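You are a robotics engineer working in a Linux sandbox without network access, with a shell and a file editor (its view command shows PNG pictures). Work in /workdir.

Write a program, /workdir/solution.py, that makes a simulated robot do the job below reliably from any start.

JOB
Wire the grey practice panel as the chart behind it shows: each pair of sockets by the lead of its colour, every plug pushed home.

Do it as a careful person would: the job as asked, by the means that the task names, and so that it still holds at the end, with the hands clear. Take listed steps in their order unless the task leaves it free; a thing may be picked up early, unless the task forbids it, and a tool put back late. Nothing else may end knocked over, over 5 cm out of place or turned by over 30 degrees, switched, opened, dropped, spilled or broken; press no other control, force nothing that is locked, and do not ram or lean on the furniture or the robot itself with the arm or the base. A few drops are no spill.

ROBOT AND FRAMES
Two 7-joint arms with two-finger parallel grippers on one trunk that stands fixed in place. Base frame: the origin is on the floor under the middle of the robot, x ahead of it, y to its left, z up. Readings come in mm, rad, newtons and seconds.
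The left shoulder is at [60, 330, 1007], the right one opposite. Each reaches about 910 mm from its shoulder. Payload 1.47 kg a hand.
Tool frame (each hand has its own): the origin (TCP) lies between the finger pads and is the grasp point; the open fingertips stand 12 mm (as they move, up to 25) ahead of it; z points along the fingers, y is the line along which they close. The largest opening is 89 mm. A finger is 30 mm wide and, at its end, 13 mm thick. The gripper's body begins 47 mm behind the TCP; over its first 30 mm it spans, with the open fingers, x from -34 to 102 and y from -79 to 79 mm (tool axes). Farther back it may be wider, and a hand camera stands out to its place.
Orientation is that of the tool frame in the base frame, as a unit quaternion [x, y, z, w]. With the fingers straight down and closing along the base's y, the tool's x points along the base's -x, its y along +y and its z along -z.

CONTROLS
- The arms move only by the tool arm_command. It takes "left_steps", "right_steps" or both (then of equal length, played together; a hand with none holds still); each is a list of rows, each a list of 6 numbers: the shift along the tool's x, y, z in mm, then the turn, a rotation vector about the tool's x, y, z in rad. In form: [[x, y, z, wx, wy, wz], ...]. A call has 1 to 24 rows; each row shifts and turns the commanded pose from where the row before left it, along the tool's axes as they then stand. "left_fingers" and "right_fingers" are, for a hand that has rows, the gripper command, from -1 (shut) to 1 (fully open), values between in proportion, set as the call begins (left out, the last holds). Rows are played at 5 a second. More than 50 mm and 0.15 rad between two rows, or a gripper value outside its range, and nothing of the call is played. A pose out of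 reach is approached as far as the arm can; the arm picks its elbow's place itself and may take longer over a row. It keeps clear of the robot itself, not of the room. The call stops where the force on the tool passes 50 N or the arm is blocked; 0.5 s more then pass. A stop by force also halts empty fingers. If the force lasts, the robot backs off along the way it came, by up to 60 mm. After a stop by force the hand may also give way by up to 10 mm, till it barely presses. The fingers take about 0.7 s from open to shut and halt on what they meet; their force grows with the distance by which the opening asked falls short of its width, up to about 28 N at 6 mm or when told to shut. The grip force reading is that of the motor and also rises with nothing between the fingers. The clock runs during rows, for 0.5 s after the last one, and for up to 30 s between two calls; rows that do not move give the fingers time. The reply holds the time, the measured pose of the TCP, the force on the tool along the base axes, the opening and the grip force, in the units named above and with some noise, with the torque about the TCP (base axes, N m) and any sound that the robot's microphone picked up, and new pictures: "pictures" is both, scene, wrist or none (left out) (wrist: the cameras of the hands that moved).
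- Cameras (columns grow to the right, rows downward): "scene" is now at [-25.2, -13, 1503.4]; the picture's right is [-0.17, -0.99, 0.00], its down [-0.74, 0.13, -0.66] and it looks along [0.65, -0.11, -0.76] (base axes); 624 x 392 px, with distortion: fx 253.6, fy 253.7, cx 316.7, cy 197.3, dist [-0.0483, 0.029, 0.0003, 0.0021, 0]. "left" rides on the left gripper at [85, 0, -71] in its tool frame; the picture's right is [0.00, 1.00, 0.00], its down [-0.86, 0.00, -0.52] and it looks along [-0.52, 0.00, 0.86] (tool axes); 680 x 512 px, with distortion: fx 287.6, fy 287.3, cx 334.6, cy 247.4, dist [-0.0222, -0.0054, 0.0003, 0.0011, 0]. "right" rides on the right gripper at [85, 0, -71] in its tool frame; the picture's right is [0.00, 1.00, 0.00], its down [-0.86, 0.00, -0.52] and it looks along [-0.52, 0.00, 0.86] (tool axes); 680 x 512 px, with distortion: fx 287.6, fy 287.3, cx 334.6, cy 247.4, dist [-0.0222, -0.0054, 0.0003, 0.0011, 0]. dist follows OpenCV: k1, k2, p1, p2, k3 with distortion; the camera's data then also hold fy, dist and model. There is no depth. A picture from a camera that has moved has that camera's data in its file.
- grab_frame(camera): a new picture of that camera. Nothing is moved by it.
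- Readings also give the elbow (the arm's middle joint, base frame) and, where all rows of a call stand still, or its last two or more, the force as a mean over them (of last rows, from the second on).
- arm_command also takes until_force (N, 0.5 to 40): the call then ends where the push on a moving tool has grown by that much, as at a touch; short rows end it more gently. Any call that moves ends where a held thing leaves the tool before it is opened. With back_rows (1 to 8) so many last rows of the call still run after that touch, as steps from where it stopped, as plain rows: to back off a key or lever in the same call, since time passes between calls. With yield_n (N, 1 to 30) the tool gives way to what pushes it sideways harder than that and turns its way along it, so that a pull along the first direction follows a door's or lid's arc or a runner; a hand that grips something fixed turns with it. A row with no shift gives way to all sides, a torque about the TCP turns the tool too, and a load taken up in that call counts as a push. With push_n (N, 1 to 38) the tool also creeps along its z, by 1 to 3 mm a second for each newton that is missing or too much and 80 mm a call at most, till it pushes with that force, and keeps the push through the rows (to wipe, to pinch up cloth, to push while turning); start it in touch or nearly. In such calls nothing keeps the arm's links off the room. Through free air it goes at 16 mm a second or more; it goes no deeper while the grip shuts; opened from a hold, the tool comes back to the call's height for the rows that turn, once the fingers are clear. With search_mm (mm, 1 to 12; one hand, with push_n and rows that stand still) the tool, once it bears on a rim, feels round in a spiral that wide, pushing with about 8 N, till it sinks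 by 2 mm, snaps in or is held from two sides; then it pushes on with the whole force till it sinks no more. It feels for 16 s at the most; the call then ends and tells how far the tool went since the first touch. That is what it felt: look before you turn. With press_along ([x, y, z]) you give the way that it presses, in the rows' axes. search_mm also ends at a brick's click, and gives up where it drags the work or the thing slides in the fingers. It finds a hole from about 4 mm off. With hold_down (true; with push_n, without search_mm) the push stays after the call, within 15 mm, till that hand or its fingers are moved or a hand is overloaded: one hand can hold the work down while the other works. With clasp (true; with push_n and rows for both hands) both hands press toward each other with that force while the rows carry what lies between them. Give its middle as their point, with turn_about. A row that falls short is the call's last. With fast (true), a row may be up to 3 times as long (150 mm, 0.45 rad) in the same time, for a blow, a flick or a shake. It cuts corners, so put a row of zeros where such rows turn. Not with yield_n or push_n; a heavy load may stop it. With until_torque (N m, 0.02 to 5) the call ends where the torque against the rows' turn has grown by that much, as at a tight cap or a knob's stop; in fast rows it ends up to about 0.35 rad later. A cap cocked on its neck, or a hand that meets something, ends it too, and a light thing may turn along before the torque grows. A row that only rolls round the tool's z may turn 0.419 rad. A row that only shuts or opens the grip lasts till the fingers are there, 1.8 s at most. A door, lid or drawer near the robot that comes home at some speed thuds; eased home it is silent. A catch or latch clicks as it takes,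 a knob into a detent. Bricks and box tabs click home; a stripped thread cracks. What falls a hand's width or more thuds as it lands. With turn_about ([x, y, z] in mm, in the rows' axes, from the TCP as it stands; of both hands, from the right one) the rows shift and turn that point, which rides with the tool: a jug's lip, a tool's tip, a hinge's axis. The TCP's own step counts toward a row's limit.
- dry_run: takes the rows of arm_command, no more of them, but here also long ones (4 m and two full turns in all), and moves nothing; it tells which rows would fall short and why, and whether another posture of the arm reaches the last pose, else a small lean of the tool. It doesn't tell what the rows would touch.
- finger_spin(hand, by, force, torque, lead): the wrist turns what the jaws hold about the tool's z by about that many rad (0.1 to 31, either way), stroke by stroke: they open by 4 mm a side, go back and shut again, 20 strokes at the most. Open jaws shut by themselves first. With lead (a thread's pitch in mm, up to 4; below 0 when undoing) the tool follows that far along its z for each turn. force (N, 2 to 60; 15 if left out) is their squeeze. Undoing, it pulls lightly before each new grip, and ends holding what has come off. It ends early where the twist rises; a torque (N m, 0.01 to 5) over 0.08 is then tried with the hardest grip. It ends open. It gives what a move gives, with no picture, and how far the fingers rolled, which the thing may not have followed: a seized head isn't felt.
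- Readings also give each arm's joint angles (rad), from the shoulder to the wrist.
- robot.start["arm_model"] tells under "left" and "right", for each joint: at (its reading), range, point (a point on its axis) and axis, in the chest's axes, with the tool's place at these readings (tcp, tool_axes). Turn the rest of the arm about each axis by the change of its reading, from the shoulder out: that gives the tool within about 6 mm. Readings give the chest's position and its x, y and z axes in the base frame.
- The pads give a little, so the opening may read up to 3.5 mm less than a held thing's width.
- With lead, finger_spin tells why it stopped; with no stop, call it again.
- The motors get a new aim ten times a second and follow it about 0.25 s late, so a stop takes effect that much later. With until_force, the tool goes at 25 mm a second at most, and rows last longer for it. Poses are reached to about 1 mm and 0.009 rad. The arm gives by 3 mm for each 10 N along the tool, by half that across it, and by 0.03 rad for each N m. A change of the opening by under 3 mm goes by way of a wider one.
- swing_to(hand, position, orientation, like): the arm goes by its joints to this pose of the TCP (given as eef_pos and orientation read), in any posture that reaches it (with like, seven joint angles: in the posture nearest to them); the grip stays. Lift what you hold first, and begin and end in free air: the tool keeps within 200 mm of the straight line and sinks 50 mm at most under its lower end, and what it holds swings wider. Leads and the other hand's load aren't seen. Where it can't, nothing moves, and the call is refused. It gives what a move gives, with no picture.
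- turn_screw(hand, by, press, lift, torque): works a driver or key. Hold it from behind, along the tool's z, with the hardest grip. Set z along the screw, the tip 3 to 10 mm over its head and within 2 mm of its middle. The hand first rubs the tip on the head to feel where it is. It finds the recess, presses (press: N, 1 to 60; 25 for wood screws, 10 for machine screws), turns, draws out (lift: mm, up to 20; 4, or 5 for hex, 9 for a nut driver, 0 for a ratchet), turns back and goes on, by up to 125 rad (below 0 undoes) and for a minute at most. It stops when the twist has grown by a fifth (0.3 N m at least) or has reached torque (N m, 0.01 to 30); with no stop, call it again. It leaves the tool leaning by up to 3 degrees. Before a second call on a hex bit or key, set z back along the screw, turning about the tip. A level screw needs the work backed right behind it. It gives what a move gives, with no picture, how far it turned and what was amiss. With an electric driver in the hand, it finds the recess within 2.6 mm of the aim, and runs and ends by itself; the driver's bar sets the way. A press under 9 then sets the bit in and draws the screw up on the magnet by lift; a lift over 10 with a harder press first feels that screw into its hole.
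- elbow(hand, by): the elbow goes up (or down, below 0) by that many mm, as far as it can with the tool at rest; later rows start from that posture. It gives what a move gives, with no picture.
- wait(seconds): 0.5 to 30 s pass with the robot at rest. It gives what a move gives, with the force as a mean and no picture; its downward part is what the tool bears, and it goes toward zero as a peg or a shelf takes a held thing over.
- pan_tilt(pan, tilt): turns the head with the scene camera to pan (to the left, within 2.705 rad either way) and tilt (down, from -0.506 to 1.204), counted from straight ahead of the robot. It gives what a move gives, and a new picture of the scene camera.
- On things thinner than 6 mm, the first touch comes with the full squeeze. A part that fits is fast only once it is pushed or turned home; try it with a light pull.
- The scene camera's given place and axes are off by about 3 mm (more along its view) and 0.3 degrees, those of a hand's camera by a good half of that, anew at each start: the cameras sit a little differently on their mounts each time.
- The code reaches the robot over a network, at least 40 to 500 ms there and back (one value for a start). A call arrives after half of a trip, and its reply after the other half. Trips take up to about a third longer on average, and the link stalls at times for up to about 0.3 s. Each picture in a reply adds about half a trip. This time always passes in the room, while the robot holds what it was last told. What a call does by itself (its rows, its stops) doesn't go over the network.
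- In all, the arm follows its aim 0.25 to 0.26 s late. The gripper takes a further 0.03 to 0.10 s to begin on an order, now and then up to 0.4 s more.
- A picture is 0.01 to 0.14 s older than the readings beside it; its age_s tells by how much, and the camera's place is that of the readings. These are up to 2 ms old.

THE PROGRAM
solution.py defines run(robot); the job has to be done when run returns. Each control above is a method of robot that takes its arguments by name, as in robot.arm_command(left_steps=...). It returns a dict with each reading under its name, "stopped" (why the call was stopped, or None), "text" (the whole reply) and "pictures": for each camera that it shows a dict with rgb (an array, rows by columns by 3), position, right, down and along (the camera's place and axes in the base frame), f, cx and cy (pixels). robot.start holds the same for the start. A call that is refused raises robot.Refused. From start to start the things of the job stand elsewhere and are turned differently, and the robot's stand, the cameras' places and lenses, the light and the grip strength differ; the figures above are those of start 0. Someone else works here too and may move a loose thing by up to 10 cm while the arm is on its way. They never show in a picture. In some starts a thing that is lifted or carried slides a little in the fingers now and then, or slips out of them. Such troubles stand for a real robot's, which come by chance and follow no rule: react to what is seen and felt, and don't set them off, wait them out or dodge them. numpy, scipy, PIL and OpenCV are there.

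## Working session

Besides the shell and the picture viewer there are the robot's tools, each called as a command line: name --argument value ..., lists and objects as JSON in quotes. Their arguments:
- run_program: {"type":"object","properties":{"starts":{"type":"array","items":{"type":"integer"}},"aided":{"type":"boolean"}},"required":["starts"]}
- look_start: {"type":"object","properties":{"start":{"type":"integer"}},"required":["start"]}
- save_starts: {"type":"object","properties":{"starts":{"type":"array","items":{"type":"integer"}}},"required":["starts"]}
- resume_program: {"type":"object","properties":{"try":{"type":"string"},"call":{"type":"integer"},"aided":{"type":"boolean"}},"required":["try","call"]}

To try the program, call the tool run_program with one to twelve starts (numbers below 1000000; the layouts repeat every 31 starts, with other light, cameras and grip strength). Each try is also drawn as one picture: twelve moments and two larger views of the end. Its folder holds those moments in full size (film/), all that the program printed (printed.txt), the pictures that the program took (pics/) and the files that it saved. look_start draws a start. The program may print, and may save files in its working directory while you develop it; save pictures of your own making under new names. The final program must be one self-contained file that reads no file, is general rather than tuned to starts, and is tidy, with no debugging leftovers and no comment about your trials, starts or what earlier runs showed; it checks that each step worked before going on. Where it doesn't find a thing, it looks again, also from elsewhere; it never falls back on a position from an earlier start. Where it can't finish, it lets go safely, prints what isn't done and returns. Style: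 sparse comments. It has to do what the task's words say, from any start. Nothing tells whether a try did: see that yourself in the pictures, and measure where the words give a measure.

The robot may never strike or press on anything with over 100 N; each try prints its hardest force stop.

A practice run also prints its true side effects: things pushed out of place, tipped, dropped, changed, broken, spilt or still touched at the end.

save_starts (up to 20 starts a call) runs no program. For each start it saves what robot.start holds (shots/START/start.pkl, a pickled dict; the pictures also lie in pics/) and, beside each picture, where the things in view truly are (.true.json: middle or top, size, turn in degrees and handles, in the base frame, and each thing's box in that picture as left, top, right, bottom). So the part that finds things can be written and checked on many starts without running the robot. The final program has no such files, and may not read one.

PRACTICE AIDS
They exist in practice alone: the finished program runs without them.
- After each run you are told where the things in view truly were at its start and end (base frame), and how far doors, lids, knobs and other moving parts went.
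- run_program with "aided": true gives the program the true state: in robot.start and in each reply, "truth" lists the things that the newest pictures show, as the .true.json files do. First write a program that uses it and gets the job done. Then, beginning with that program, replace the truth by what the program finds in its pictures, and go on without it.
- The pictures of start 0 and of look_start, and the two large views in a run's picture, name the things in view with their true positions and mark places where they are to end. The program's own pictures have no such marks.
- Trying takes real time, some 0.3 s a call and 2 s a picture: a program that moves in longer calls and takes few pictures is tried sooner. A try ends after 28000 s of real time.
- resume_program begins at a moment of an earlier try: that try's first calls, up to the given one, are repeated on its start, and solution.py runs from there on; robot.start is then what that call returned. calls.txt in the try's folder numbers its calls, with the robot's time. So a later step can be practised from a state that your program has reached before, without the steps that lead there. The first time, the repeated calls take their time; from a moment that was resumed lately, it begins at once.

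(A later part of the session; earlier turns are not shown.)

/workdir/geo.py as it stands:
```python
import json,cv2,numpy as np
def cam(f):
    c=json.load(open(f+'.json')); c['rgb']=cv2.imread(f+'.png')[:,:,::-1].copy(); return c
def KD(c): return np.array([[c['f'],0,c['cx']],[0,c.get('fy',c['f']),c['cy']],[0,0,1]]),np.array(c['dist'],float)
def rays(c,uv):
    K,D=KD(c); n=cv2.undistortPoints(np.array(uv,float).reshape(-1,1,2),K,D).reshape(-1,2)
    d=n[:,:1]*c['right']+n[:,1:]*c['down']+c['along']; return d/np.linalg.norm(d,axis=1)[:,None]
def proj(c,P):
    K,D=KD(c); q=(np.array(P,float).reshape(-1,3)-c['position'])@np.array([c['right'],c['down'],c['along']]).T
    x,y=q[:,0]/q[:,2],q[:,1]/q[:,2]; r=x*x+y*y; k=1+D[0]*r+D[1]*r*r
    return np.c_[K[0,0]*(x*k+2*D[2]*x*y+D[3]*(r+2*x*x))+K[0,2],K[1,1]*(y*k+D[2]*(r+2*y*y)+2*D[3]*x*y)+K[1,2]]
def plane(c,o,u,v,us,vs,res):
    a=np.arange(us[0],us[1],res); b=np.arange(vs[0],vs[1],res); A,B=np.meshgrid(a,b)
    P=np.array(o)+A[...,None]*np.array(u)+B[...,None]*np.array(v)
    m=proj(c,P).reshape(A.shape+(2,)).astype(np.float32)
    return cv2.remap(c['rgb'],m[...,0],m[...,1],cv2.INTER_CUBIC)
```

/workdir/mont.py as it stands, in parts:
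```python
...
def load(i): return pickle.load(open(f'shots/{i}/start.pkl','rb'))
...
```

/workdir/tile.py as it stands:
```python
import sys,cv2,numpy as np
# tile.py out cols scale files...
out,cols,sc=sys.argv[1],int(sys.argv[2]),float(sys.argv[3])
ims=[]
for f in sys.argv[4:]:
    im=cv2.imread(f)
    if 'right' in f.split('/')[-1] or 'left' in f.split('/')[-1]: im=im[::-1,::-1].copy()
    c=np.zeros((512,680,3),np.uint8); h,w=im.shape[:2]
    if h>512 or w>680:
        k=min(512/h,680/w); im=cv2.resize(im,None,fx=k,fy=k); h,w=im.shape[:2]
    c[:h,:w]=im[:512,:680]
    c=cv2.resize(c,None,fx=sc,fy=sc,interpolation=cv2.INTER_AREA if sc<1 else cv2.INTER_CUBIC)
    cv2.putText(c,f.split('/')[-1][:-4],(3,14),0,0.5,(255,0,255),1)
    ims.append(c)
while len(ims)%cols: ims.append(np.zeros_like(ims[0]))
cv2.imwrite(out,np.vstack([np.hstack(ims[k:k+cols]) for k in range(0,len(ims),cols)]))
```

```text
truly, at the start (base frame, mm): blue lead middle [504.0, 306.0, 743.0]; blue plug middle [604.0, 310.0, 746.0], turned -98.0 degrees; blue plug middle [599.0, 275.0, 746.0], turned -98.0 degrees; red lead middle [467.0, 149.0, 743.0]; red plug middle [556.0, 195.0, 746.0], turned -73.0 degrees; red plug middle [567.0, 161.0, 746.0], turned -73.0 degrees; yellow lead middle [448.0, 87.0, 744.0]; yellow plug middle [548.0, 105.0, 747.0], turned -87.0 degrees; yellow plug middle [544.0, 72.0, 747.0], turned -87.0 degrees; orange lead middle [413.0, 56.0, 743.0]; orange plug middle [510.0, 32.0, 747.0], turned -112.0 degrees; orange plug middle [495.0, 0.0, 746.0], turned -117.0 degrees; green lead middle [485.0, -150.0, 743.0]; green plug middle [576.0, -108.0, 746.0], turned -75.0 degrees; green plug middle [584.0, -142.0, 746.0], turned -75.0 degrees; brass spacer middle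 [428.0, 415.0, 749.0], turned -90.0 degrees
truly, at the end (base frame, mm): blue lead middle [504.0, 306.0, 743.0]; blue plug middle [604.0, 310.0, 746.0], turned -98.0 degrees; blue plug middle [599.0, 275.0, 746.0], turned -98.0 degrees; red lead middle [467.0, 149.0, 743.0]; red plug middle [556.0, 195.0, 746.0], turned -73.0 degrees; red plug middle [567.0, 161.0, 746.0], turned -73.0 degrees; yellow lead middle [448.0, 87.0, 744.0]; yellow plug middle [548.0, 105.0, 747.0], turned -87.0 degrees; yellow plug middle [544.0, 72.0, 747.0], turned -87.0 degrees; orange lead middle [413.0, 56.0, 743.0]; orange plug middle [510.0, 32.0, 747.0], turned -112.0 degrees; orange plug middle [495.0, 0.0, 746.0], turned -117.0 degrees; green lead middle [485.0, -150.0, 743.0]; green plug middle [576.0, -108.0, 746.0], turned -75.0 degrees; green plug middle [584.0, -142.0, 746.0], turned -75.0 degrees; track bed middle [478.0, -355.0, 779.0], turned -90.0 degrees
reach', 'every row is in reach': '', 'truth': [{'name': 'blue lead', 'centre': [504.0, 306.0, 743.0], 'corners': [[444.0, 305.0, 742.0], [571.0, 279.0, 746.0], [576.0, 314.0, 746.0], [449.0, 328.0, 742.0]], 'top_z': 746.0}, {'name': 'blue plug', 'centre': [604.0, 310.0, 746.0], 'size': [13.0, 13.0, 58.0], 'yaw': -98.0, 'tilt': 90, 'foot_top_z': [740.0, 753.0]}, {'name': 'blue plug', 'centre': [599.0, 275.0, 746.0], 'size': [13.0, 13.0, 58.0], 'yaw': -98.0, 'tilt': 90, 'foot_top_z': [740.0, 753.0]}, {'name': 'red lead', 'centre': [467.0, 149.0, 743.0], 'corners': [[404.0, 142.0, 742.0], [415.0, 118.0, 742.0], [540.0, 153.0, 746.0], [530.0, 186.0, 746.0]], 'top_z': 746.0}, {'name': 'red plug', 'centre': [556.0, 195.0, 746.0], 'size': [13.0, 13.0, 58.0], 'yaw': -73.0, 'tilt': 90, 'foot_top_z': [740.0, 753.0]}, {'name':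 'red plug', 'centre': [567.0, 161.0, 746.0], 'size': [13.0, 13.0, 58.0], 'yaw': -73.0, 'tilt': 90, 'foot_top_z': [740.0, 753.0]}, {'name': 'yellow lead', 'centre': [448.0, 87.0, 744.0], 'corners': [[389.0, 100.0, 746.0], [389.0, 76.0, 745.0], [516.0, 71.0, 746.0], [520.0, 103.0, 746.0]], 'top_z': 746.0}, {'name': 'yellow plug', 'centre': [548.0, 105.0, 747.0], 'size': [13.0, 13.0, 58.0], 'yaw': -87.0, 'tilt': 90, 'foot_top_z': [740.0, 753.0]}, {'name': 'yellow plug', 'centre': [544.0, 72.0, 747.0], 'size': [13.0, 13.0, 58.0], 'yaw': -87.0, 'tilt': 90, 'foot_top_z': [739.0, 754.0]}, {'name': 'orange lead', 'centre': [413.0, 56.0, 743.0], 'corners': [[355.0, 69.0, 742.0], [470.0, 12.0, 746.0], [484.0, 42.0, 747.0], [364.0, 91.0, 742.0]], 'top_z': 747.0}, {'name': 'orange plug', 'centre': [510.0, 32.0, 747.0], 'size': [13.0, 13.0, 58.0], 'yaw': -112.0, 'tilt': 89, 'foot_top_z': [739.0, 754.0]}, {'name': 'orange plug', 'centre': [495.0, 0.0, 746.0], 'size': [13.0, 13.0, 58.0], 'yaw': -117.0, 'tilt': 90, 'foot_top_z': [740.0, 753.0]}, {'name': 'green lead', 'centre': [485.0, -150.0, 743.0], 'corners': [[427.0, -152.0, 742.0], [432.0, -178.0, 742.0], [557.0, -149.0, 746.0], [548.0, -115.0, 746.0]], 'top_z': 746.0}, {'name': 'green plug', 'centre': [576.0, -108.0, 746.0], 'size': [13.0, 13.0, 58.0], 'yaw': -75.0, 'tilt': 90, 'foot_top_z': [740.0, 753.0]}, {'name': 'green plug', 'centre': [584.0, -142.0, 746.0], 'size': [13.0, 13.0, 58.0], 'yaw': -75.0, 'tilt': 90, 'foot_top_z': [740.0, 753.0]}, {'name': 'track bed', 'centre': [478.0, -355.0, 779.0], 'size': [250.0, 160.0, 78.0], 'yaw': -90.0, 'tilt': 0, 'foot_top_z': [740.0, 818.0]}], 'pictures': {}}

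start 16: the program ran to its end; ended at 15 s after 8 calls; force stops 0; side effects: none; picture: runs/008_start16/film.png
truly, at the start (base frame, mm): blue lead middle [384.0, 240.0, 743.0]; blue plug middle [477.0, 276.0, 746.0], turned -79.0 degrees; blue plug middle [484.0, 242.0, 746.0], turned -79.0 degrees; red lead middle [389.0, 162.0, 743.0]; red plug middle [488.0, 178.0, 746.0], turned -91.0 degrees; red plug middle [488.0, 143.0, 746.0], turned -91.0 degrees; yellow lead middle [392.0, 59.0, 743.0]; yellow plug middle [487.0, 91.0, 746.0], turned -82.0 degrees; yellow plug middle [492.0, 56.0, 746.0], turned -82.0 degrees; orange lead middle [367.0, -3.0, 743.0]; orange plug middle [466.0, 11.0, 746.0], turned -93.0 degrees; orange plug middle [465.0, -24.0, 746.0], turned -93.0 degrees; green lead middle [433.0, -179.0, 743.0]; green plug middle [505.0, -109.0, 746.0], turned -56.0 degrees; green plug middle [524.0, -138.0, 746.0], turned -56.0 degrees; practice panel middle [634.0, 92.0, 807.0], turned -94.0 degrees
truly, at the end (base frame, mm): blue lead middle [384.0, 240.0, 743.0]; blue plug middle [477.0, 276.0, 746.0], turned -79.0 degrees; blue plug middle [484.0, 242.0, 746.0], turned -79.0 degrees; red lead middle [389.0, 162.0, 743.0]; red plug middle [488.0, 178.0, 746.0], turned -91.0 degrees; red plug middle [488.0, 143.0, 746.0], turned -91.0 degrees; yellow lead middle [392.0, 59.0, 743.0]; yellow plug middle [487.0, 91.0, 746.0], turned -82.0 degrees; yellow plug middle [492.0, 56.0, 746.0], turned -82.0 degrees; orange lead middle [367.0, -3.0, 743.0]; orange plug middle [466.0, 11.0, 746.0], turned -93.0 degrees; orange plug middle [465.0, -24.0, 746.0], turned -93.0 degrees; green lead middle [433.0, -179.0, 743.0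]; green plug middle [505.0, -109.0, 746.0], turned -56.0 degrees; green plug middle [524.0, -138.0, 746.0], turned -56.0 degrees; practice panel middle [634.0, 92.0, 807.0], turned -94.0 degrees
 reach', 'every row is in reach': '', 'truth': [{'name': 'blue lead', 'centre': [384.0, 240.0, 743.0], 'corners': [[325.0, 242.0, 742.0], [328.0, 219.0, 742.0], [456.0, 237.0, 746.0], [449.0, 271.0, 746.0]], 'top_z': 746.0}, {'name': 'blue plug', 'centre': [477.0, 276.0, 746.0], 'size': [13.0, 13.0, 58.0], 'yaw': -79.0, 'tilt': 90, 'foot_top_z': [740.0, 753.0]}, {'name': 'blue plug', 'centre': [484.0, 242.0, 746.0], 'size': [13.0, 13.0, 58.0], 'yaw': -79.0, 'tilt': 90, 'foot_top_z': [740.0, 753.0]}, {'name': 'red lead', 'centre': [389.0, 162.0, 743.0], 'corners': [[327.0, 175.0, 742.0], [330.0, 148.0, 742.0], [460.0, 143.0, 746.0], [460.0, 178.0, 746.0]], 'top_z': 746.0}, {'name': 'red plug', 'centre': [488.0, 178.0, 746.0], 'size': [13.0, 13.0, 58.0], 'yaw': -91.0, 'tilt': 90, 'foot_top_z': [740.0, 753.0]}, {'name': 'red plug', 'centre': [488.0, 143.0, 746.0], 'size': [13.0, 13.0, 58.0], 'yaw': -91.0, 'tilt': 90, 'foot_top_z': [740.0, 753.0]}, {'name': 'yellow lead', 'centre': [392.0, 59.0, 743.0], 'corners': [[332.0, 60.0, 742.0], [337.0, 37.0, 742.0], [464.0, 52.0, 746.0], [459.0, 86.0, 746.0]], 'top_z': 746.0}, {'name': 'yellow plug', 'centre': [487.0, 91.0, 746.0], 'size': [13.0, 13.0, 58.0], 'yaw': -82.0, 'tilt': 90, 'foot_top_z': [740.0, 753.0]}, {'name': 'yellow plug', 'centre': [492.0, 56.0, 746.0], 'size': [13.0, 13.0, 58.0], 'yaw': -82.0, 'tilt': 90, 'foot_top_z': [740.0, 753.0]}, {'name': 'orange lead', 'centre': [367.0, -3.0, 743.0], 'corners': [[308.0, 10.0, 742.0], [309.0, -13.0, 742.0], [437.0, -23.0, 746.0], [438.0, 12.0, 746.0]], 'top_z': 746.0}, {'name': 'orange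 plug', 'centre': [466.0, 11.0, 746.0], 'size': [13.0, 13.0, 58.0], 'yaw': -93.0, 'tilt': 90, 'foot_top_z': [740.0, 753.0]}, {'name': 'orange plug', 'centre': [465.0, -24.0, 746.0], 'size': [13.0, 13.0, 58.0], 'yaw': -93.0, 'tilt': 90, 'foot_top_z': [740.0, 753.0]}, {'name': 'green lead', 'centre': [433.0, -179.0, 743.0], 'corners': [[379.0, -203.0, 742.0], [397.0, -224.0, 742.0], [501.0, -154.0, 746.0], [482.0, -125.0, 746.0]], 'top_z': 746.0}, {'name': 'green plug', 'centre': [505.0, -109.0, 746.0], 'size': [13.0, 13.0, 58.0], 'yaw': -56.0, 'tilt': 90, 'foot_top_z': [740.0, 753.0]}, {'name': 'green plug', 'centre': [524.0, -138.0, 746.0], 'size': [13.0, 13.0, 58.0], 'yaw': -56.0, 'tilt': 90, 'foot_top_z': [740.0, 753.0]}, {'name': 'brass spacer', 'centre': [378.0, 415.0, 749.0], 'size': [12.0, 12.0, 18.0], 'yaw': -90.0, 'tilt': 0, 'foot_top_z': [740.0, 758.0]}], 'pictures': {}}

start 19: the program ran to its end; ended at 15 s after 8 calls; force stops 0; side effects: none; picture: runs/008_start19/film.png
truly, at the start (base frame, mm): blue lead middle [428.0, 220.0, 746.0]; blue plug middle [521.0, 251.0, 747.0], turned 110.0 degrees; blue plug middle [522.0, 209.0, 746.0], turned 78.0 degrees; red lead middle [482.0, 130.0, 743.0]; red plug middle [578.0, 157.0, 746.0], turned -84.0 degrees; red plug middle [583.0, 122.0, 746.0], turned -86.0 degrees; yellow lead middle [478.0, 70.0, 743.0]; yellow plug middle [578.0, 63.0, 746.0], turned -104.0 degrees; yellow plug middle [569.0, 29.0, 746.0], turned -104.0 degrees; orange lead middle [567.0, -141.0, 743.0]; orange plug middle [667.0, -142.0, 746.0], turned -101.0 degrees; orange plug middle [660.0, -177.0, 746.0], turned -101.0 degrees; green lead middle [480.0, -42.0, 743.0]; green plug middle [580.0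, -54.0, 746.0], turned -107.0 degrees; green plug middle [569.0, -87.0, 746.0], turned -107.0 degrees; brass spacer middle [428.0, 365.0, 749.0], turned -90.0 degrees
truly, at the end (base frame, mm): blue lead middle [428.0, 220.0, 746.0]; blue plug middle [521.0, 251.0, 747.0], turned 110.0 degrees; blue plug middle [522.0, 209.0, 746.0], turned 78.0 degrees; red lead middle [482.0, 130.0, 743.0]; red plug middle [578.0, 157.0, 746.0], turned -84.0 degrees; red plug middle [583.0, 122.0, 746.0], turned -86.0 degrees; yellow lead middle [478.0, 70.0, 743.0]; yellow plug middle [578.0, 63.0, 746.0], turned -104.0 degrees; yellow plug middle [569.0, 29.0, 746.0], turned -104.0 degrees; orange lead middle [567.0, -141.0, 743.0]; orange plug middle [667.0, -142.0, 746.0], turned -101.0 degrees; orange plug middle [660.0, -177.0, 746.0], turned -101.0 degrees; green lead middle [480.0, -42.0, 743.0]; green plug middle [580.0, -54.0, 746.0], turned -107.0 degrees; green plug middle [569.0, -87.0, 746.0], turned -107.0 degrees; brass spacer middle [428.0, 365.0, 749.0], turned -90.0 degrees
'every row is in reach': '', 'truth': [{'name': 'blue lead', 'centre': [428.0, 220.0, 746.0], 'corners': [[369.0, 220.0, 745.0], [375.0, 198.0, 742.0], [495.0, 215.0, 747.0], [495.0, 241.0, 746.0]], 'top_z': 751.0}, {'name': 'blue plug', 'centre': [521.0, 251.0, 747.0], 'size': [13.0, 13.0, 58.0], 'yaw': 110.0, 'tilt': 91, 'foot_top_z': [739.0, 755.0]}, {'name': 'blue plug', 'centre': [522.0, 209.0, 746.0], 'size': [13.0, 13.0, 58.0], 'yaw': 78.0, 'tilt': 90, 'foot_top_z': [739.0, 754.0]}, {'name': 'red lead', 'centre': [482.0, 130.0, 743.0], 'corners': [[421.0, 139.0, 742.0], [422.0, 112.0, 742.0], [555.0, 120.0, 746.0], [550.0, 153.0, 746.0]], 'top_z': 746.0}, {'name': 'red plug', 'centre':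 [578.0, 157.0, 746.0], 'size': [13.0, 13.0, 58.0], 'yaw': -84.0, 'tilt': 90, 'foot_top_z': [740.0, 753.0]}, {'name': 'red plug', 'centre': [583.0, 122.0, 746.0], 'size': [13.0, 13.0, 58.0], 'yaw': -86.0, 'tilt': 90, 'foot_top_z': [740.0, 753.0]}, {'name': 'yellow lead', 'centre': [478.0, 70.0, 743.0], 'corners': [[419.0, 71.0, 742.0], [542.0, 36.0, 746.0], [551.0, 70.0, 746.0], [423.0, 94.0, 742.0]], 'top_z': 746.0}, {'name': 'yellow plug', 'centre': [578.0, 63.0, 746.0], 'size': [13.0, 13.0, 58.0], 'yaw': -104.0, 'tilt': 90, 'foot_top_z': [740.0, 753.0]}, {'name': 'yellow plug', 'centre': [569.0, 29.0, 746.0], 'size': [13.0, 13.0, 58.0], 'yaw': -104.0, 'tilt': 90, 'foot_top_z': [740.0, 753.0]}, {'name': 'orange lead', 'centre': [567.0, -141.0, 743.0], 'corners': [[508.0, -143.0, 742.0], [633.0, -171.0, 746.0], [640.0, -137.0, 746.0], [511.0, -119.0, 742.0]], 'top_z': 746.0}, {'name': 'orange plug', 'centre': [667.0, -142.0, 746.0], 'size': [13.0, 13.0, 58.0], 'yaw': -101.0, 'tilt': 90, 'foot_top_z': [740.0, 753.0]}, {'name': 'orange plug', 'centre': [660.0, -177.0, 746.0], 'size': [13.0, 13.0, 58.0], 'yaw': -101.0, 'tilt': 90, 'foot_top_z': [740.0, 753.0]}, {'name': 'green lead', 'centre': [480.0, -42.0, 743.0], 'corners': [[420.0, -39.0, 742.0], [543.0, -79.0, 746.0], [553.0, -46.0, 746.0], [430.0, -14.0, 742.0]], 'top_z': 746.0}, {'name': 'green plug', 'centre': [580.0, -54.0, 746.0], 'size': [13.0, 13.0, 58.0], 'yaw': -107.0, 'tilt': 90, 'foot_top_z': [740.0, 753.0]}, {'name': 'green plug', 'centre': [569.0, -87.0, 746.0], 'size': [13.0, 13.0, 58.0], 'yaw': -107.0, 'tilt': 90, 'foot_top_z': [740.0, 753.0]}, {'name': 'brass spacer', 'centre': [428.0, 420.0, 749.0], 'size': [12.0, 12.0, 18.0], 'yaw': -90.0, 'tilt': 0, 'foot_top_z': [740.0, 758.0]}], 'pictures': {}}

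start 20: the program ran to its end; ended at 15 s after 8 calls; force stops 0; side effects: none; picture: runs/008_start20/film.png
truly, at the start (base frame, mm): blue lead middle [514.0, 133.0, 743.0]; blue plug middle [603.0, 179.0, 746.0], turned -73.0 degrees; blue plug middle [613.0, 145.0, 746.0], turned -73.0 degrees; red lead middle [425.0, 16.0, 743.0]; red plug middle [525.0, 25.0, 746.0], turned -95.0 degrees; red plug middle [522.0, -10.0, 746.0], turned -95.0 degrees; yellow lead middle [455.0, -74.0, 743.0]; yellow plug middle [553.0, -50.0, 746.0], turned -86.0 degrees; yellow plug middle [555.0, -85.0, 746.0], turned -86.0 degrees; orange lead middle [440.0, -167.0, 743.0]; orange plug middle [537.0, -142.0, 746.0], turned -85.0 degrees; orange plug middle [540.0, -177.0, 746.0], turned -85.0 degrees; green lead middle [422.0, -273.0, 743.0]; green plug middle [512.0, -230.0, 746.0], turned -75.0 degrees; green plug middle [522.0, -264.0, 746.0], turned -75.0 degrees; practice panel middle [686.0, -75.0, 807.0], turned -93.0 degrees
truly, at the end (base frame, mm): blue lead middle [514.0, 133.0, 743.0]; blue plug middle [603.0, 179.0, 746.0], turned -73.0 degrees; blue plug middle [613.0, 145.0, 746.0], turned -73.0 degrees; red lead middle [425.0, 16.0, 743.0]; red plug middle [525.0, 25.0, 746.0], turned -95.0 degrees; red plug middle [522.0, -10.0, 746.0], turned -95.0 degrees; yellow lead middle [455.0, -74.0, 743.0]; yellow plug middle [553.0, -50.0, 746.0], turned -86.0 degrees; yellow plug middle [555.0, -85.0, 746.0], turned -86.0 degrees; orange lead middle [440.0, -167.0, 743.0]; orange plug middle [537.0, -142.0, 746.0], turned -85.0 degrees; orange plug middle [540.0, -177.0, 746.0], turned -85.0 degrees; green lead middle [422.0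, -273.0, 743.0]; green plug middle [512.0, -230.0, 746.0], turned -75.0 degrees; green plug middle [522.0, -264.0, 746.0], turned -75.0 degrees; brass spacer middle [428.0, 265.0, 749.0], turned -90.0 degrees
very row is in reach': '', 'truth': [{'name': 'blue lead', 'centre': [514.0, 133.0, 743.0], 'corners': [[455.0, 129.0, 742.0], [460.0, 106.0, 742.0], [586.0, 137.0, 746.0], [576.0, 170.0, 746.0]], 'top_z': 746.0}, {'name': 'blue plug', 'centre': [603.0, 179.0, 746.0], 'size': [13.0, 13.0, 58.0], 'yaw': -73.0, 'tilt': 90, 'foot_top_z': [740.0, 753.0]}, {'name': 'blue plug', 'centre': [613.0, 145.0, 746.0], 'size': [13.0, 13.0, 58.0], 'yaw': -73.0, 'tilt': 90, 'foot_top_z': [740.0, 753.0]}, {'name': 'red lead', 'centre': [425.0, 16.0, 743.0], 'corners': [[365.0, 5.0, 742.0], [494.0, -8.0, 746.0], [497.0, 27.0, 746.0], [363.0, 32.0, 742.0]], 'top_z': 746.0}, {'name': 'red plug', 'centre': [525.0, 25.0, 746.0], 'size': [13.0, 13.0, 58.0], 'yaw': -95.0, 'tilt': 90, 'foot_top_z': [740.0, 753.0]}, {'name': 'red plug', 'centre': [522.0, -10.0, 746.0], 'size': [13.0, 13.0, 58.0], 'yaw': -95.0, 'tilt': 90, 'foot_top_z': [740.0, 753.0]}, {'name': 'yellow lead', 'centre': [455.0, -74.0, 743.0], 'corners': [[396.0, -68.0, 742.0], [399.0, -91.0, 742.0], [527.0, -87.0, 746.0], [525.0, -52.0, 746.0]], 'top_z': 746.0}, {'name': 'yellow plug', 'centre': [553.0, -50.0, 746.0], 'size': [13.0, 13.0, 58.0], 'yaw': -86.0, 'tilt': 90, 'foot_top_z': [740.0, 753.0]}, {'name': 'yellow plug', 'centre': [555.0, -85.0, 746.0], 'size': [13.0, 13.0, 58.0], 'yaw': -86.0, 'tilt': 90, 'foot_top_z': [740.0, 753.0]}, {'name': 'orange lead', 'centre': [440.0, -167.0, 743.0], 'corners': [[380.0, -162.0, 742.0], [384.0, -185.0, 742.0], [512.0, -179.0, 746.0], [509.0, -144.0, 746.0]], 'top_z': 746.0}, {'name':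 'orange plug', 'centre': [537.0, -142.0, 746.0], 'size': [13.0, 13.0, 58.0], 'yaw': -85.0, 'tilt': 90, 'foot_top_z': [740.0, 753.0]}, {'name': 'orange plug', 'centre': [540.0, -177.0, 746.0], 'size': [13.0, 13.0, 58.0], 'yaw': -85.0, 'tilt': 90, 'foot_top_z': [740.0, 753.0]}, {'name': 'green lead', 'centre': [422.0, -273.0, 743.0], 'corners': [[363.0, -279.0, 742.0], [374.0, -305.0, 742.0], [495.0, -271.0, 746.0], [485.0, -237.0, 746.0]], 'top_z': 746.0}, {'name': 'green plug', 'centre': [512.0, -230.0, 746.0], 'size': [13.0, 13.0, 58.0], 'yaw': -75.0, 'tilt': 90, 'foot_top_z': [740.0, 753.0]}, {'name': 'green plug', 'centre': [522.0, -264.0, 746.0], 'size': [13.0, 13.0, 58.0], 'yaw': -75.0, 'tilt': 90, 'foot_top_z': [740.0, 753.0]}, {'name': 'brass spacer', 'centre': [428.0, 320.0, 749.0], 'size': [12.0, 12.0, 18.0], 'yaw': -90.0, 'tilt': 0, 'foot_top_z': [740.0, 758.0]}], 'pictures': {}}

start 27: the program ran to its end; ended at 16 s after 8 calls; force stops 0; side effects: none; picture: runs/008_start27/film.png
truly, at the start (base frame, mm): blue lead middle [437.0, 79.0, 743.0]; blue plug middle [524.0, 126.0, 746.0], turned -71.0 degrees; blue plug middle [535.0, 93.0, 746.0], turned -71.0 degrees; red lead middle [401.0, -76.0, 743.0]; red plug middle [486.0, -22.0, 746.0], turned -67.0 degrees; red plug middle [499.0, -55.0, 746.0], turned -67.0 degrees; yellow lead middle [397.0, -136.0, 743.0]; yellow plug middle [491.0, -101.0, 746.0], turned -79.0 degrees; yellow plug middle [497.0, -135.0, 746.0], turned -79.0 degrees; orange lead middle [356.0, -191.0, 743.0]; orange plug middle [455.0, -182.0, 746.0], turned -95.0 degrees; orange plug middle [452.0, -217.0, 746.0], turned -95.0 degrees; green lead middle [479.0, -361.0, 743.0]; green plug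 middle [578.0, -342.0, 746.0], turned -89.0 degrees; green plug middle [578.0, -377.0, 746.0], turned -89.0 degrees; brass spacer middle [378.0, 215.0, 749.0], turned -90.0 degrees
truly, at the end (base frame, mm): blue lead middle [437.0, 79.0, 743.0]; blue plug middle [524.0, 126.0, 746.0], turned -71.0 degrees; blue plug middle [535.0, 93.0, 746.0], turned -71.0 degrees; red lead middle [401.0, -76.0, 743.0]; red plug middle [486.0, -22.0, 746.0], turned -67.0 degrees; red plug middle [499.0, -55.0, 746.0], turned -67.0 degrees; yellow lead middle [397.0, -136.0, 743.0]; yellow plug middle [491.0, -101.0, 746.0], turned -79.0 degrees; yellow plug middle [497.0, -135.0, 746.0], turned -79.0 degrees; orange lead middle [356.0, -191.0, 743.0]; orange plug middle [455.0, -182.0, 746.0], turned -95.0 degrees; orange plug middle [452.0, -217.0, 746.0], turned -95.0 degrees; green lead middle [479.0, -361.0, 743.0]; green plug middle [578.0, -342.0, 746.0], turned -89.0 degrees; green plug middle [578.0, -377.0, 746.0], turned -89.0 degrees; brass spacer middle [378.0, 215.0, 749.0], turned -90.0 degrees
each': '', 'truth': [{'name': 'blue lead', 'centre': [437.0, 79.0, 743.0], 'corners': [[378.0, 73.0, 742.0], [384.0, 50.0, 742.0], [509.0, 84.0, 746.0], [498.0, 117.0, 746.0]], 'top_z': 746.0}, {'name': 'blue plug', 'centre': [524.0, 126.0, 746.0], 'size': [13.0, 13.0, 58.0], 'yaw': -71.0, 'tilt': 90, 'foot_top_z': [740.0, 753.0]}, {'name': 'blue plug', 'centre': [535.0, 93.0, 746.0], 'size': [13.0, 13.0, 58.0], 'yaw': -71.0, 'tilt': 90, 'foot_top_z': [740.0, 753.0]}, {'name': 'red lead', 'centre': [401.0, -76.0, 743.0], 'corners': [[339.0, -90.0, 742.0], [353.0, -113.0, 742.0], [473.0, -65.0, 746.0], [460.0, -33.0, 746.0]], 'top_z': 746.0}, {'name': 'red plug', 'centre':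 [486.0, -22.0, 746.0], 'size': [13.0, 13.0, 58.0], 'yaw': -67.0, 'tilt': 90, 'foot_top_z': [740.0, 753.0]}, {'name': 'red plug', 'centre': [499.0, -55.0, 746.0], 'size': [13.0, 13.0, 58.0], 'yaw': -67.0, 'tilt': 90, 'foot_top_z': [740.0, 753.0]}, {'name': 'yellow lead', 'centre': [397.0, -136.0, 743.0], 'corners': [[337.0, -138.0, 742.0], [343.0, -160.0, 742.0], [469.0, -140.0, 746.0], [463.0, -106.0, 746.0]], 'top_z': 746.0}, {'name': 'yellow plug', 'centre': [491.0, -101.0, 746.0], 'size': [13.0, 13.0, 58.0], 'yaw': -79.0, 'tilt': 90, 'foot_top_z': [740.0, 753.0]}, {'name': 'yellow plug', 'centre': [497.0, -135.0, 746.0], 'size': [13.0, 13.0, 58.0], 'yaw': -79.0, 'tilt': 90, 'foot_top_z': [740.0, 753.0]}, {'name': 'orange lead', 'centre': [356.0, -191.0, 743.0], 'corners': [[297.0, -199.0, 742.0], [424.0, -214.0, 746.0], [428.0, -180.0, 746.0], [298.0, -176.0, 742.0]], 'top_z': 746.0}, {'name': 'orange plug', 'centre': [455.0, -182.0, 746.0], 'size': [13.0, 13.0, 58.0], 'yaw': -95.0, 'tilt': 90, 'foot_top_z': [740.0, 753.0]}, {'name': 'orange plug', 'centre': [452.0, -217.0, 746.0], 'size': [13.0, 13.0, 58.0], 'yaw': -95.0, 'tilt': 90, 'foot_top_z': [740.0, 753.0]}, {'name': 'green lead', 'centre': [479.0, -361.0, 743.0], 'corners': [[421.0, -352.0, 742.0], [425.0, -379.0, 742.0], [550.0, -378.0, 746.0], [550.0, -343.0, 746.0]], 'top_z': 746.0}, {'name': 'green plug', 'centre': [578.0, -342.0, 746.0], 'size': [13.0, 13.0, 58.0], 'yaw': -89.0, 'tilt': 90, 'foot_top_z': [740.0, 753.0]}, {'name': 'green plug', 'centre': [578.0, -377.0, 746.0], 'size': [13.0, 13.0, 58.0], 'yaw': -89.0, 'tilt': 90, 'foot_top_z': [740.0, 753.0]}, {'name': 'practice panel', 'centre': [637.0, -132.0, 807.0], 'size': [360.0, 130.0, 134.0], 'yaw': -95.0, 'tilt': 0, 'foot_top_z': [740.0, 874.0]}],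 'pictures': {}}

start 29: the program ran to its end; ended at 14 s after 8 calls; force stops 0; side effects: none; picture: runs/008_start29/film.png
truly, at the start (base frame, mm): blue lead middle [444.0, 114.0, 743.0]; blue plug middle [541.0, 138.0, 746.0], turned -87.0 degrees; blue plug middle [543.0, 103.0, 746.0], turned -87.0 degrees; red lead middle [410.0, 12.0, 743.0]; red plug middle [512.0, 39.0, 746.0], turned -77.0 degrees; red plug middle [503.0, 15.0, 746.0], turned -74.0 degrees; yellow lead middle [426.0, -77.0, 747.0]; yellow plug middle [521.0, -47.0, 746.0], turned 111.0 degrees; yellow plug middle [521.0, -84.0, 747.0], turned 83.0 degrees; orange lead middle [456.0, -145.0, 743.0]; orange plug middle [554.0, -125.0, 746.0], turned -89.0 degrees; orange plug middle [555.0, -160.0, 746.0], turned -89.0 degrees; green lead middle [496.0, -281.0, 743.0]; green plug middle [594.0, -266.0, 746.0], turned -92.0 degrees; green plug middle [593.0, -301.0, 746.0], turned -92.0 degrees; brass spacer middle [428.0, 265.0, 749.0], turned -90.0 degrees
truly, at the end (base frame, mm): blue lead middle [444.0, 114.0, 743.0]; blue plug middle [541.0, 138.0, 746.0], turned -87.0 degrees; blue plug middle [543.0, 103.0, 746.0], turned -87.0 degrees; red lead middle [410.0, 12.0, 743.0]; red plug middle [512.0, 39.0, 746.0], turned -77.0 degrees; red plug middle [503.0, 15.0, 746.0], turned -74.0 degrees; yellow lead middle [426.0, -77.0, 747.0]; yellow plug middle [521.0, -47.0, 746.0], turned 111.0 degrees; yellow plug middle [521.0, -84.0, 747.0], turned 83.0 degrees; orange lead middle [456.0, -145.0, 743.0]; orange plug middle [554.0, -125.0, 746.0], turned -89.0 degrees; orange plug middle [555.0, -160.0, 746.0], turned -89.0 degrees; green lead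 middle [496.0, -281.0, 743.0]; green plug middle [594.0, -266.0, 746.0], turned -92.0 degrees; green plug middle [593.0, -301.0, 746.0], turned -92.0 degrees; brass spacer middle [428.0, 265.0, 749.0], turned -90.0 degrees
'every row is in reach': '', 'truth': [{'name': 'blue lead', 'centre': [444.0, 114.0, 743.0], 'corners': [[385.0, 124.0, 742.0], [385.0, 101.0, 742.0], [515.0, 101.0, 746.0], [513.0, 136.0, 746.0]], 'top_z': 746.0}, {'name': 'blue plug', 'centre': [541.0, 138.0, 746.0], 'size': [13.0, 13.0, 58.0], 'yaw': -87.0, 'tilt': 90, 'foot_top_z': [740.0, 753.0]}, {'name': 'blue plug', 'centre': [543.0, 103.0, 746.0], 'size': [13.0, 13.0, 58.0], 'yaw': -87.0, 'tilt': 90, 'foot_top_z': [740.0, 753.0]}, {'name': 'red lead', 'centre': [410.0, 12.0, 743.0], 'corners': [[351.0, 24.0, 742.0], [353.0, -6.0, 742.0], [476.0, 7.0, 746.0], [485.0, 33.0, 746.0]], 'top_z': 746.0}, {'name': 'red plug', 'centre': [512.0, 39.0, 746.0], 'size': [13.0, 13.0, 58.0], 'yaw': -77.0, 'tilt': 90, 'foot_top_z': [740.0, 753.0]}, {'name': 'red plug', 'centre': [503.0, 15.0, 746.0], 'size': [13.0, 13.0, 58.0], 'yaw': -74.0, 'tilt': 90, 'foot_top_z': [740.0, 753.0]}, {'name': 'yellow lead', 'centre': [426.0, -77.0, 747.0], 'corners': [[367.0, -75.0, 742.0], [368.0, -95.0, 745.0], [493.0, -81.0, 747.0], [495.0, -57.0, 747.0]], 'top_z': 751.0}, {'name': 'yellow plug', 'centre': [521.0, -47.0, 746.0], 'size': [13.0, 13.0, 58.0], 'yaw': 111.0, 'tilt': 90, 'foot_top_z': [739.0, 754.0]}, {'name': 'yellow plug', 'centre': [521.0, -84.0, 747.0], 'size': [13.0, 13.0, 58.0], 'yaw': 83.0, 'tilt': 90, 'foot_top_z': [739.0, 754.0]}, {'name': 'orange lead', 'centre': [456.0, -145.0, 743.0], 'corners': [[397.0, -137.0, 742.0], [399.0, -160.0, 742.0], [527.0, -161.0, 746.0], [526.0, -126.0, 746.0]], 'top_z':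 746.0}, {'name': 'orange plug', 'centre': [554.0, -125.0, 746.0], 'size': [13.0, 13.0, 58.0], 'yaw': -89.0, 'tilt': 90, 'foot_top_z': [740.0, 753.0]}, {'name': 'orange plug', 'centre': [555.0, -160.0, 746.0], 'size': [13.0, 13.0, 58.0], 'yaw': -89.0, 'tilt': 90, 'foot_top_z': [740.0, 753.0]}, {'name': 'green lead', 'centre': [496.0, -281.0, 743.0], 'corners': [[440.0, -267.0, 742.0], [437.0, -293.0, 742.0], [565.0, -300.0, 746.0], [566.0, -265.0, 746.0]], 'top_z': 746.0}, {'name': 'green plug', 'centre': [594.0, -266.0, 746.0], 'size': [13.0, 13.0, 58.0], 'yaw': -92.0, 'tilt': 90, 'foot_top_z': [740.0, 753.0]}, {'name': 'green plug', 'centre': [593.0, -301.0, 746.0], 'size': [13.0, 13.0, 58.0], 'yaw': -92.0, 'tilt': 90, 'foot_top_z': [740.0, 753.0]}, {'name': 'brass spacer', 'centre': [428.0, 320.0, 749.0], 'size': [12.0, 12.0, 18.0], 'yaw': -90.0, 'tilt': 0, 'foot_top_z': [740.0, 758.0]}], 'pictures': {}}

start 4: the program ran to its end; ended at 17 s after 8 calls; force stops 0; side effects: none; picture: runs/008_start4/film.png
truly, at the start (base frame, mm): blue lead middle [532.0, 273.0, 743.0]; blue plug middle [630.0, 291.0, 746.0], turned -89.0 degrees; blue plug middle [630.0, 256.0, 746.0], turned -89.0 degrees; red lead middle [431.0, 94.0, 743.0]; red plug middle [523.0, 133.0, 746.0], turned -72.0 degrees; red plug middle [529.0, 110.0, 746.0], turned -73.0 degrees; yellow lead middle [431.0, 34.0, 743.0]; yellow plug middle [527.0, 34.0, 746.0], turned -105.0 degrees; yellow plug middle [530.0, 4.0, 746.0], turned -99.0 degrees; orange lead middle [440.0, -68.0, 744.0]; orange plug middle [535.0, -34.0, 746.0], turned -81.0 degrees; orange plug middle [538.0, -68.0, 746.0], turned -80.0 degrees; green lead middle [452.0, -115.0, 744.0]; green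 plug middle [545.0, -120.0, 746.0], turned -107.0 degrees; green plug middle [549.0, -158.0, 746.0], turned -108.0 degrees; brass spacer middle [428.0, 365.0, 749.0], turned -90.0 degrees
truly, at the end (base frame, mm): blue lead middle [532.0, 273.0, 743.0]; blue plug middle [630.0, 291.0, 746.0], turned -89.0 degrees; blue plug middle [630.0, 256.0, 746.0], turned -89.0 degrees; red lead middle [431.0, 94.0, 743.0]; red plug middle [523.0, 133.0, 746.0], turned -72.0 degrees; red plug middle [529.0, 110.0, 746.0], turned -73.0 degrees; yellow lead middle [431.0, 34.0, 743.0]; yellow plug middle [527.0, 34.0, 746.0], turned -105.0 degrees; yellow plug middle [530.0, 4.0, 746.0], turned -99.0 degrees; orange lead middle [440.0, -68.0, 744.0]; orange plug middle [535.0, -34.0, 746.0], turned -81.0 degrees; orange plug middle [538.0, -68.0, 746.0], turned -80.0 degrees; green lead middle [452.0, -115.0, 744.0]; green plug middle [545.0, -120.0, 746.0], turned -107.0 degrees; green plug middle [549.0, -158.0, 746.0], turned -108.0 degrees; brass spacer middle [428.0, 365.0, 749.0], turned -90.0 degrees
reach', 'every row is in reach': '', 'truth': [{'name': 'blue lead', 'centre': [532.0, 273.0, 743.0], 'corners': [[474.0, 286.0, 742.0], [473.0, 263.0, 742.0], [602.0, 256.0, 746.0], [602.0, 291.0, 746.0]], 'top_z': 746.0}, {'name': 'blue plug', 'centre': [630.0, 291.0, 746.0], 'size': [13.0, 13.0, 58.0], 'yaw': -89.0, 'tilt': 90, 'foot_top_z': [740.0, 753.0]}, {'name': 'blue plug', 'centre': [630.0, 256.0, 746.0], 'size': [13.0, 13.0, 58.0], 'yaw': -89.0, 'tilt': 90, 'foot_top_z': [740.0, 753.0]}, {'name': 'red lead', 'centre': [431.0, 94.0, 743.0], 'corners': [[368.0, 89.0, 742.0], [378.0, 64.0, 742.0], [502.0, 102.0, 746.0], [496.0, 125.0, 746.0]], 'top_z': 746.0}, {'name':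 'red plug', 'centre': [523.0, 133.0, 746.0], 'size': [13.0, 13.0, 58.0], 'yaw': -72.0, 'tilt': 90, 'foot_top_z': [740.0, 753.0]}, {'name': 'red plug', 'centre': [529.0, 110.0, 746.0], 'size': [13.0, 13.0, 58.0], 'yaw': -73.0, 'tilt': 90, 'foot_top_z': [740.0, 753.0]}, {'name': 'yellow lead', 'centre': [431.0, 34.0, 743.0], 'corners': [[371.0, 28.0, 742.0], [502.0, 8.0, 746.0], [499.0, 41.0, 746.0], [375.0, 51.0, 742.0]], 'top_z': 746.0}, {'name': 'yellow plug', 'centre': [527.0, 34.0, 746.0], 'size': [13.0, 13.0, 58.0], 'yaw': -105.0, 'tilt': 90, 'foot_top_z': [740.0, 753.0]}, {'name': 'yellow plug', 'centre': [530.0, 4.0, 746.0], 'size': [13.0, 13.0, 58.0], 'yaw': -99.0, 'tilt': 90, 'foot_top_z': [740.0, 753.0]}, {'name': 'orange lead', 'centre': [440.0, -68.0, 744.0], 'corners': [[380.0, -67.0, 744.0], [384.0, -90.0, 747.0], [510.0, -73.0, 746.0], [507.0, -38.0, 746.0]], 'top_z': 747.0}, {'name': 'orange plug', 'centre': [535.0, -34.0, 746.0], 'size': [13.0, 13.0, 58.0], 'yaw': -81.0, 'tilt': 90, 'foot_top_z': [739.0, 754.0]}, {'name': 'orange plug', 'centre': [538.0, -68.0, 746.0], 'size': [13.0, 13.0, 58.0], 'yaw': -80.0, 'tilt': 90, 'foot_top_z': [739.0, 754.0]}, {'name': 'green lead', 'centre': [452.0, -115.0, 744.0], 'corners': [[393.0, -120.0, 742.0], [523.0, -149.0, 746.0], [518.0, -111.0, 746.0], [398.0, -94.0, 743.0]], 'top_z': 746.0}, {'name': 'green plug', 'centre': [545.0, -120.0, 746.0], 'size': [13.0, 13.0, 58.0], 'yaw': -107.0, 'tilt': 90, 'foot_top_z': [739.0, 754.0]}, {'name': 'green plug', 'centre': [549.0, -158.0, 746.0], 'size': [13.0, 13.0, 58.0], 'yaw': -108.0, 'tilt': 90, 'foot_top_z': [739.0, 753.0]}, {'name': 'brass spacer', 'centre': [428.0, 420.0, 749.0], 'size': [12.0, 12.0, 18.0], 'yaw': -90.0, 'tilt': 0, 'foot_top_z': [740.0, 758.0]}], 'pictures':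 {}}
```

```bash
cd /workdir; ls runs/008_start6/pics/*.png; python3 - <<'E'
import re
t=open('runs/008_start6/printed.txt').read()
for l in t.split('\n'): print(l[:l.find("'truth'")][:1500])
E
python3 tile.py v/a.png 4 0.72 $(for s in 6 10 19; do ls runs/008_start$s/pics/00[1-9]*t.png; done)
```

```text
runs/008_start6/pics/000_left.png
runs/008_start6/pics/000_right.png
runs/008_start6/pics/000_scene.png
runs/008_start6/pics/002_right.png
runs/008_start6/pics/003_right.png
runs/008_start6/pics/005_right.png
runs/008_start6/pics/009_left.png
{'stopped': None, 'text': 'right hand would fall short: row 1, 2 (row 1: the arm is stretched; short by 320.0 mm and 0.0 rad; no clear posture reaches the last pose from here)', 'right hand would fall short': 'row 1, 2 (row 1: the arm is stretched; short by 320.0 mm and 0.0 rad; no clear posture reaches the last pose from here)', 
{'stopped': None, 'text': 'every row is in reach', 'every row is in reach': '', 
```

View /workdir/v/a.png

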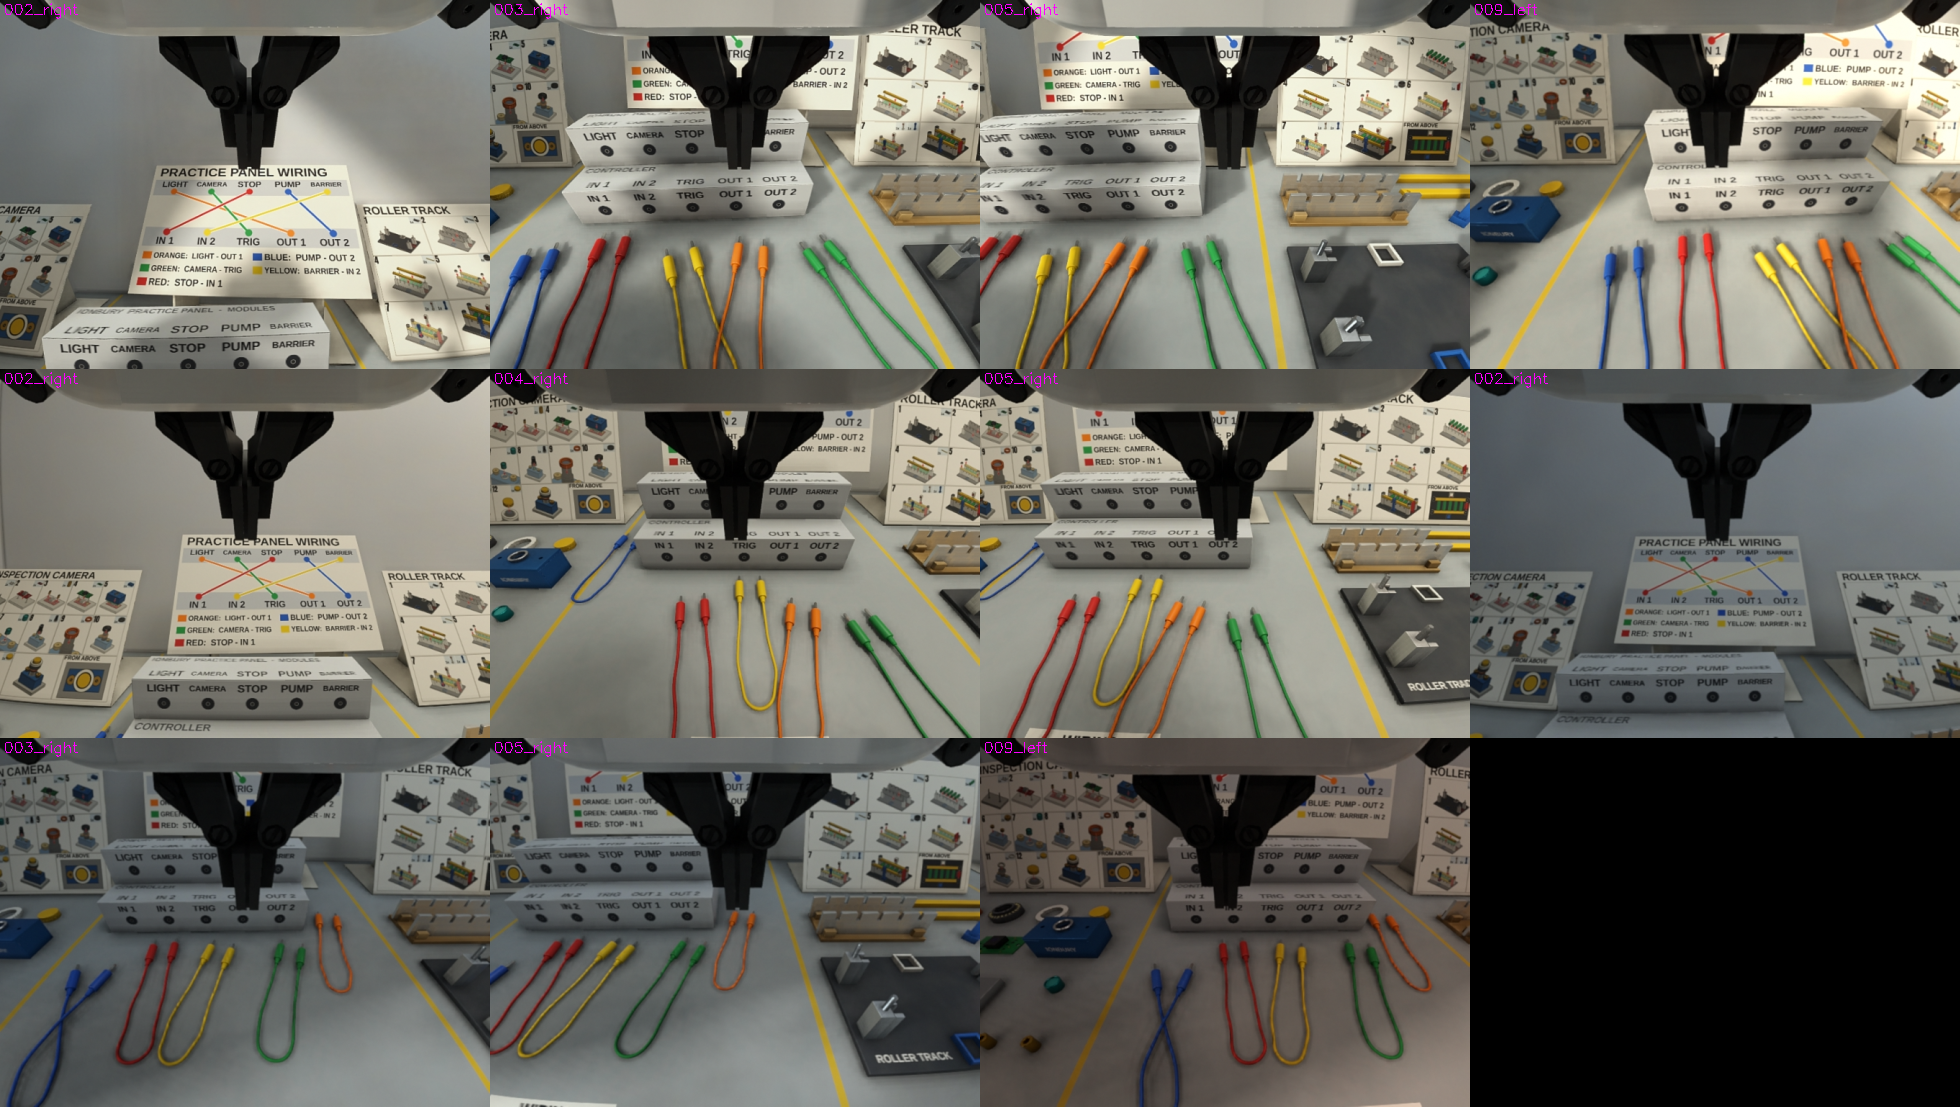

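```bash
cd /workdir; cat > t2.py <<'E'
from geo import *
import pickle,glob
data=[]
for i in range(31):
    s=pickle.load(open(f'shots/{i}/start.pkl','rb'))
    for cn in('left','right'):
        data.append((i,s['pictures'][cn],json.load(open(f'shots/{i}/pics/000_{cn}.true.json'))['things']))
for f in glob.glob('runs/008_*/log.pkl'):
    for n,k,r in pickle.load(open(f,'rb')):
        for cn,p in r['pictures'].items(): data.append((f,p,r['truth']))
out={}
for i,c,T in data:
    im=c['rgb'].astype(np.float32)
    mx=im.max(2); mn=im.min(2)
    g=(mx>50)&(mx<235)&((mx-mn)/np.maximum(mx,1)<0.3); g[420:]=0
    wb=np.median(im[g]/im[g].mean(1,keepdims=True),0)
    for t in T:
        if 'plug' not in t['name']: continue
        a=np.radians(t['yaw']+90); u=np.array([np.cos(a),np.sin(a),0]); u*=np.sign(u[0])
        P=np.array(t['centre'])+np.arange(-10,8,2)[:,None]*u
        uv=proj(c,P)
        if uv.min()<5 or uv[:,0].max()>675 or uv[:,1].max()>270: continue
        v=im[uv[:,1].round().astype(int),uv[:,0].round().astype(int)].mean(0)
        h=cv2.cvtColor((v/wb/255).astype(np.float32)[None,None],cv2.COLOR_RGB2HSV)[0,0]
        h0=cv2.cvtColor((v/255).astype(np.float32)[None,None],cv2.COLOR_RGB2HSV)[0,0]
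        out.setdefault(t['name'],[]).append([(h[0]+60)%360-60,h[1],h[2],(h0[0]+60)%360-60,*wb])
for k,v in out.items():
    v=np.array(v); print(k,len(v))
    for j,n in enumerate(['hue','sat','val','rawhue','wr','wg','wb'][:7 if 'red' in k else 4]): print('   ',n,np.percentile(v[:,j],[0,2,10,50,90,98,100]).round(2))
E
python3 t2.py
```

```text
blue plug 169
    hue [219.4  219.96 220.98 222.8  224.2  224.63 225.22]
    sat [0.53 0.56 0.6  0.72 0.77 0.81 0.83]
    val [0.28 0.33 0.38 0.6  0.74 0.8  0.94]
    rawhue [217.47 218.65 220.15 222.11 223.73 224.45 224.57]
red plug 193
    hue [0.02 0.32 0.71 1.34 1.92 2.34 2.89]
    sat [0.62 0.64 0.68 0.75 0.8  0.83 0.85]
    val [0.36 0.38 0.43 0.65 0.86 0.95 1.01]
    rawhue [-1.72 -1.    0.29  1.95  3.45  4.03  4.43]
    wr [0.9  0.93 0.97 1.02 1.07 1.09 1.09]
    wg [0.99 0.99 0.99 1.01 1.02 1.03 1.04]
    wb [0.9  0.9  0.92 0.98 1.03 1.08 1.09]
yellow plug 193
    hue [43.78 44.03 45.49 47.33 52.21 59.17 61.27]
    sat [0.62 0.66 0.74 0.81 0.87 0.91 0.92]
    val [0.45 0.48 0.57 0.8  0.97 1.01 1.04]
    rawhue [41.99 42.43 44.25 47.93 52.26 58.25 60.  ]
orange plug 182
    hue [20.66 21.63 22.59 24.3  27.66 30.96 37.34]
    sat [0.58 0.72 0.76 0.83 0.89 0.91 0.92]
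    val [0.41 0.49 0.62 0.81 0.95 1.01 1.04]
    rawhue [20.71 21.32 22.3  24.47 27.29 30.31 36.98]
green plug 162
    hue [117.19 129.03 130.13 132.54 134.4  135.09 135.6 ]
    sat [0.35 0.44 0.5  0.62 0.67 0.69 0.73]
    val [0.25 0.28 0.33 0.5  0.67 0.76 0.88]
    rawhue [114.24 122.67 125.44 130.26 136.28 138.51 141.67]
```

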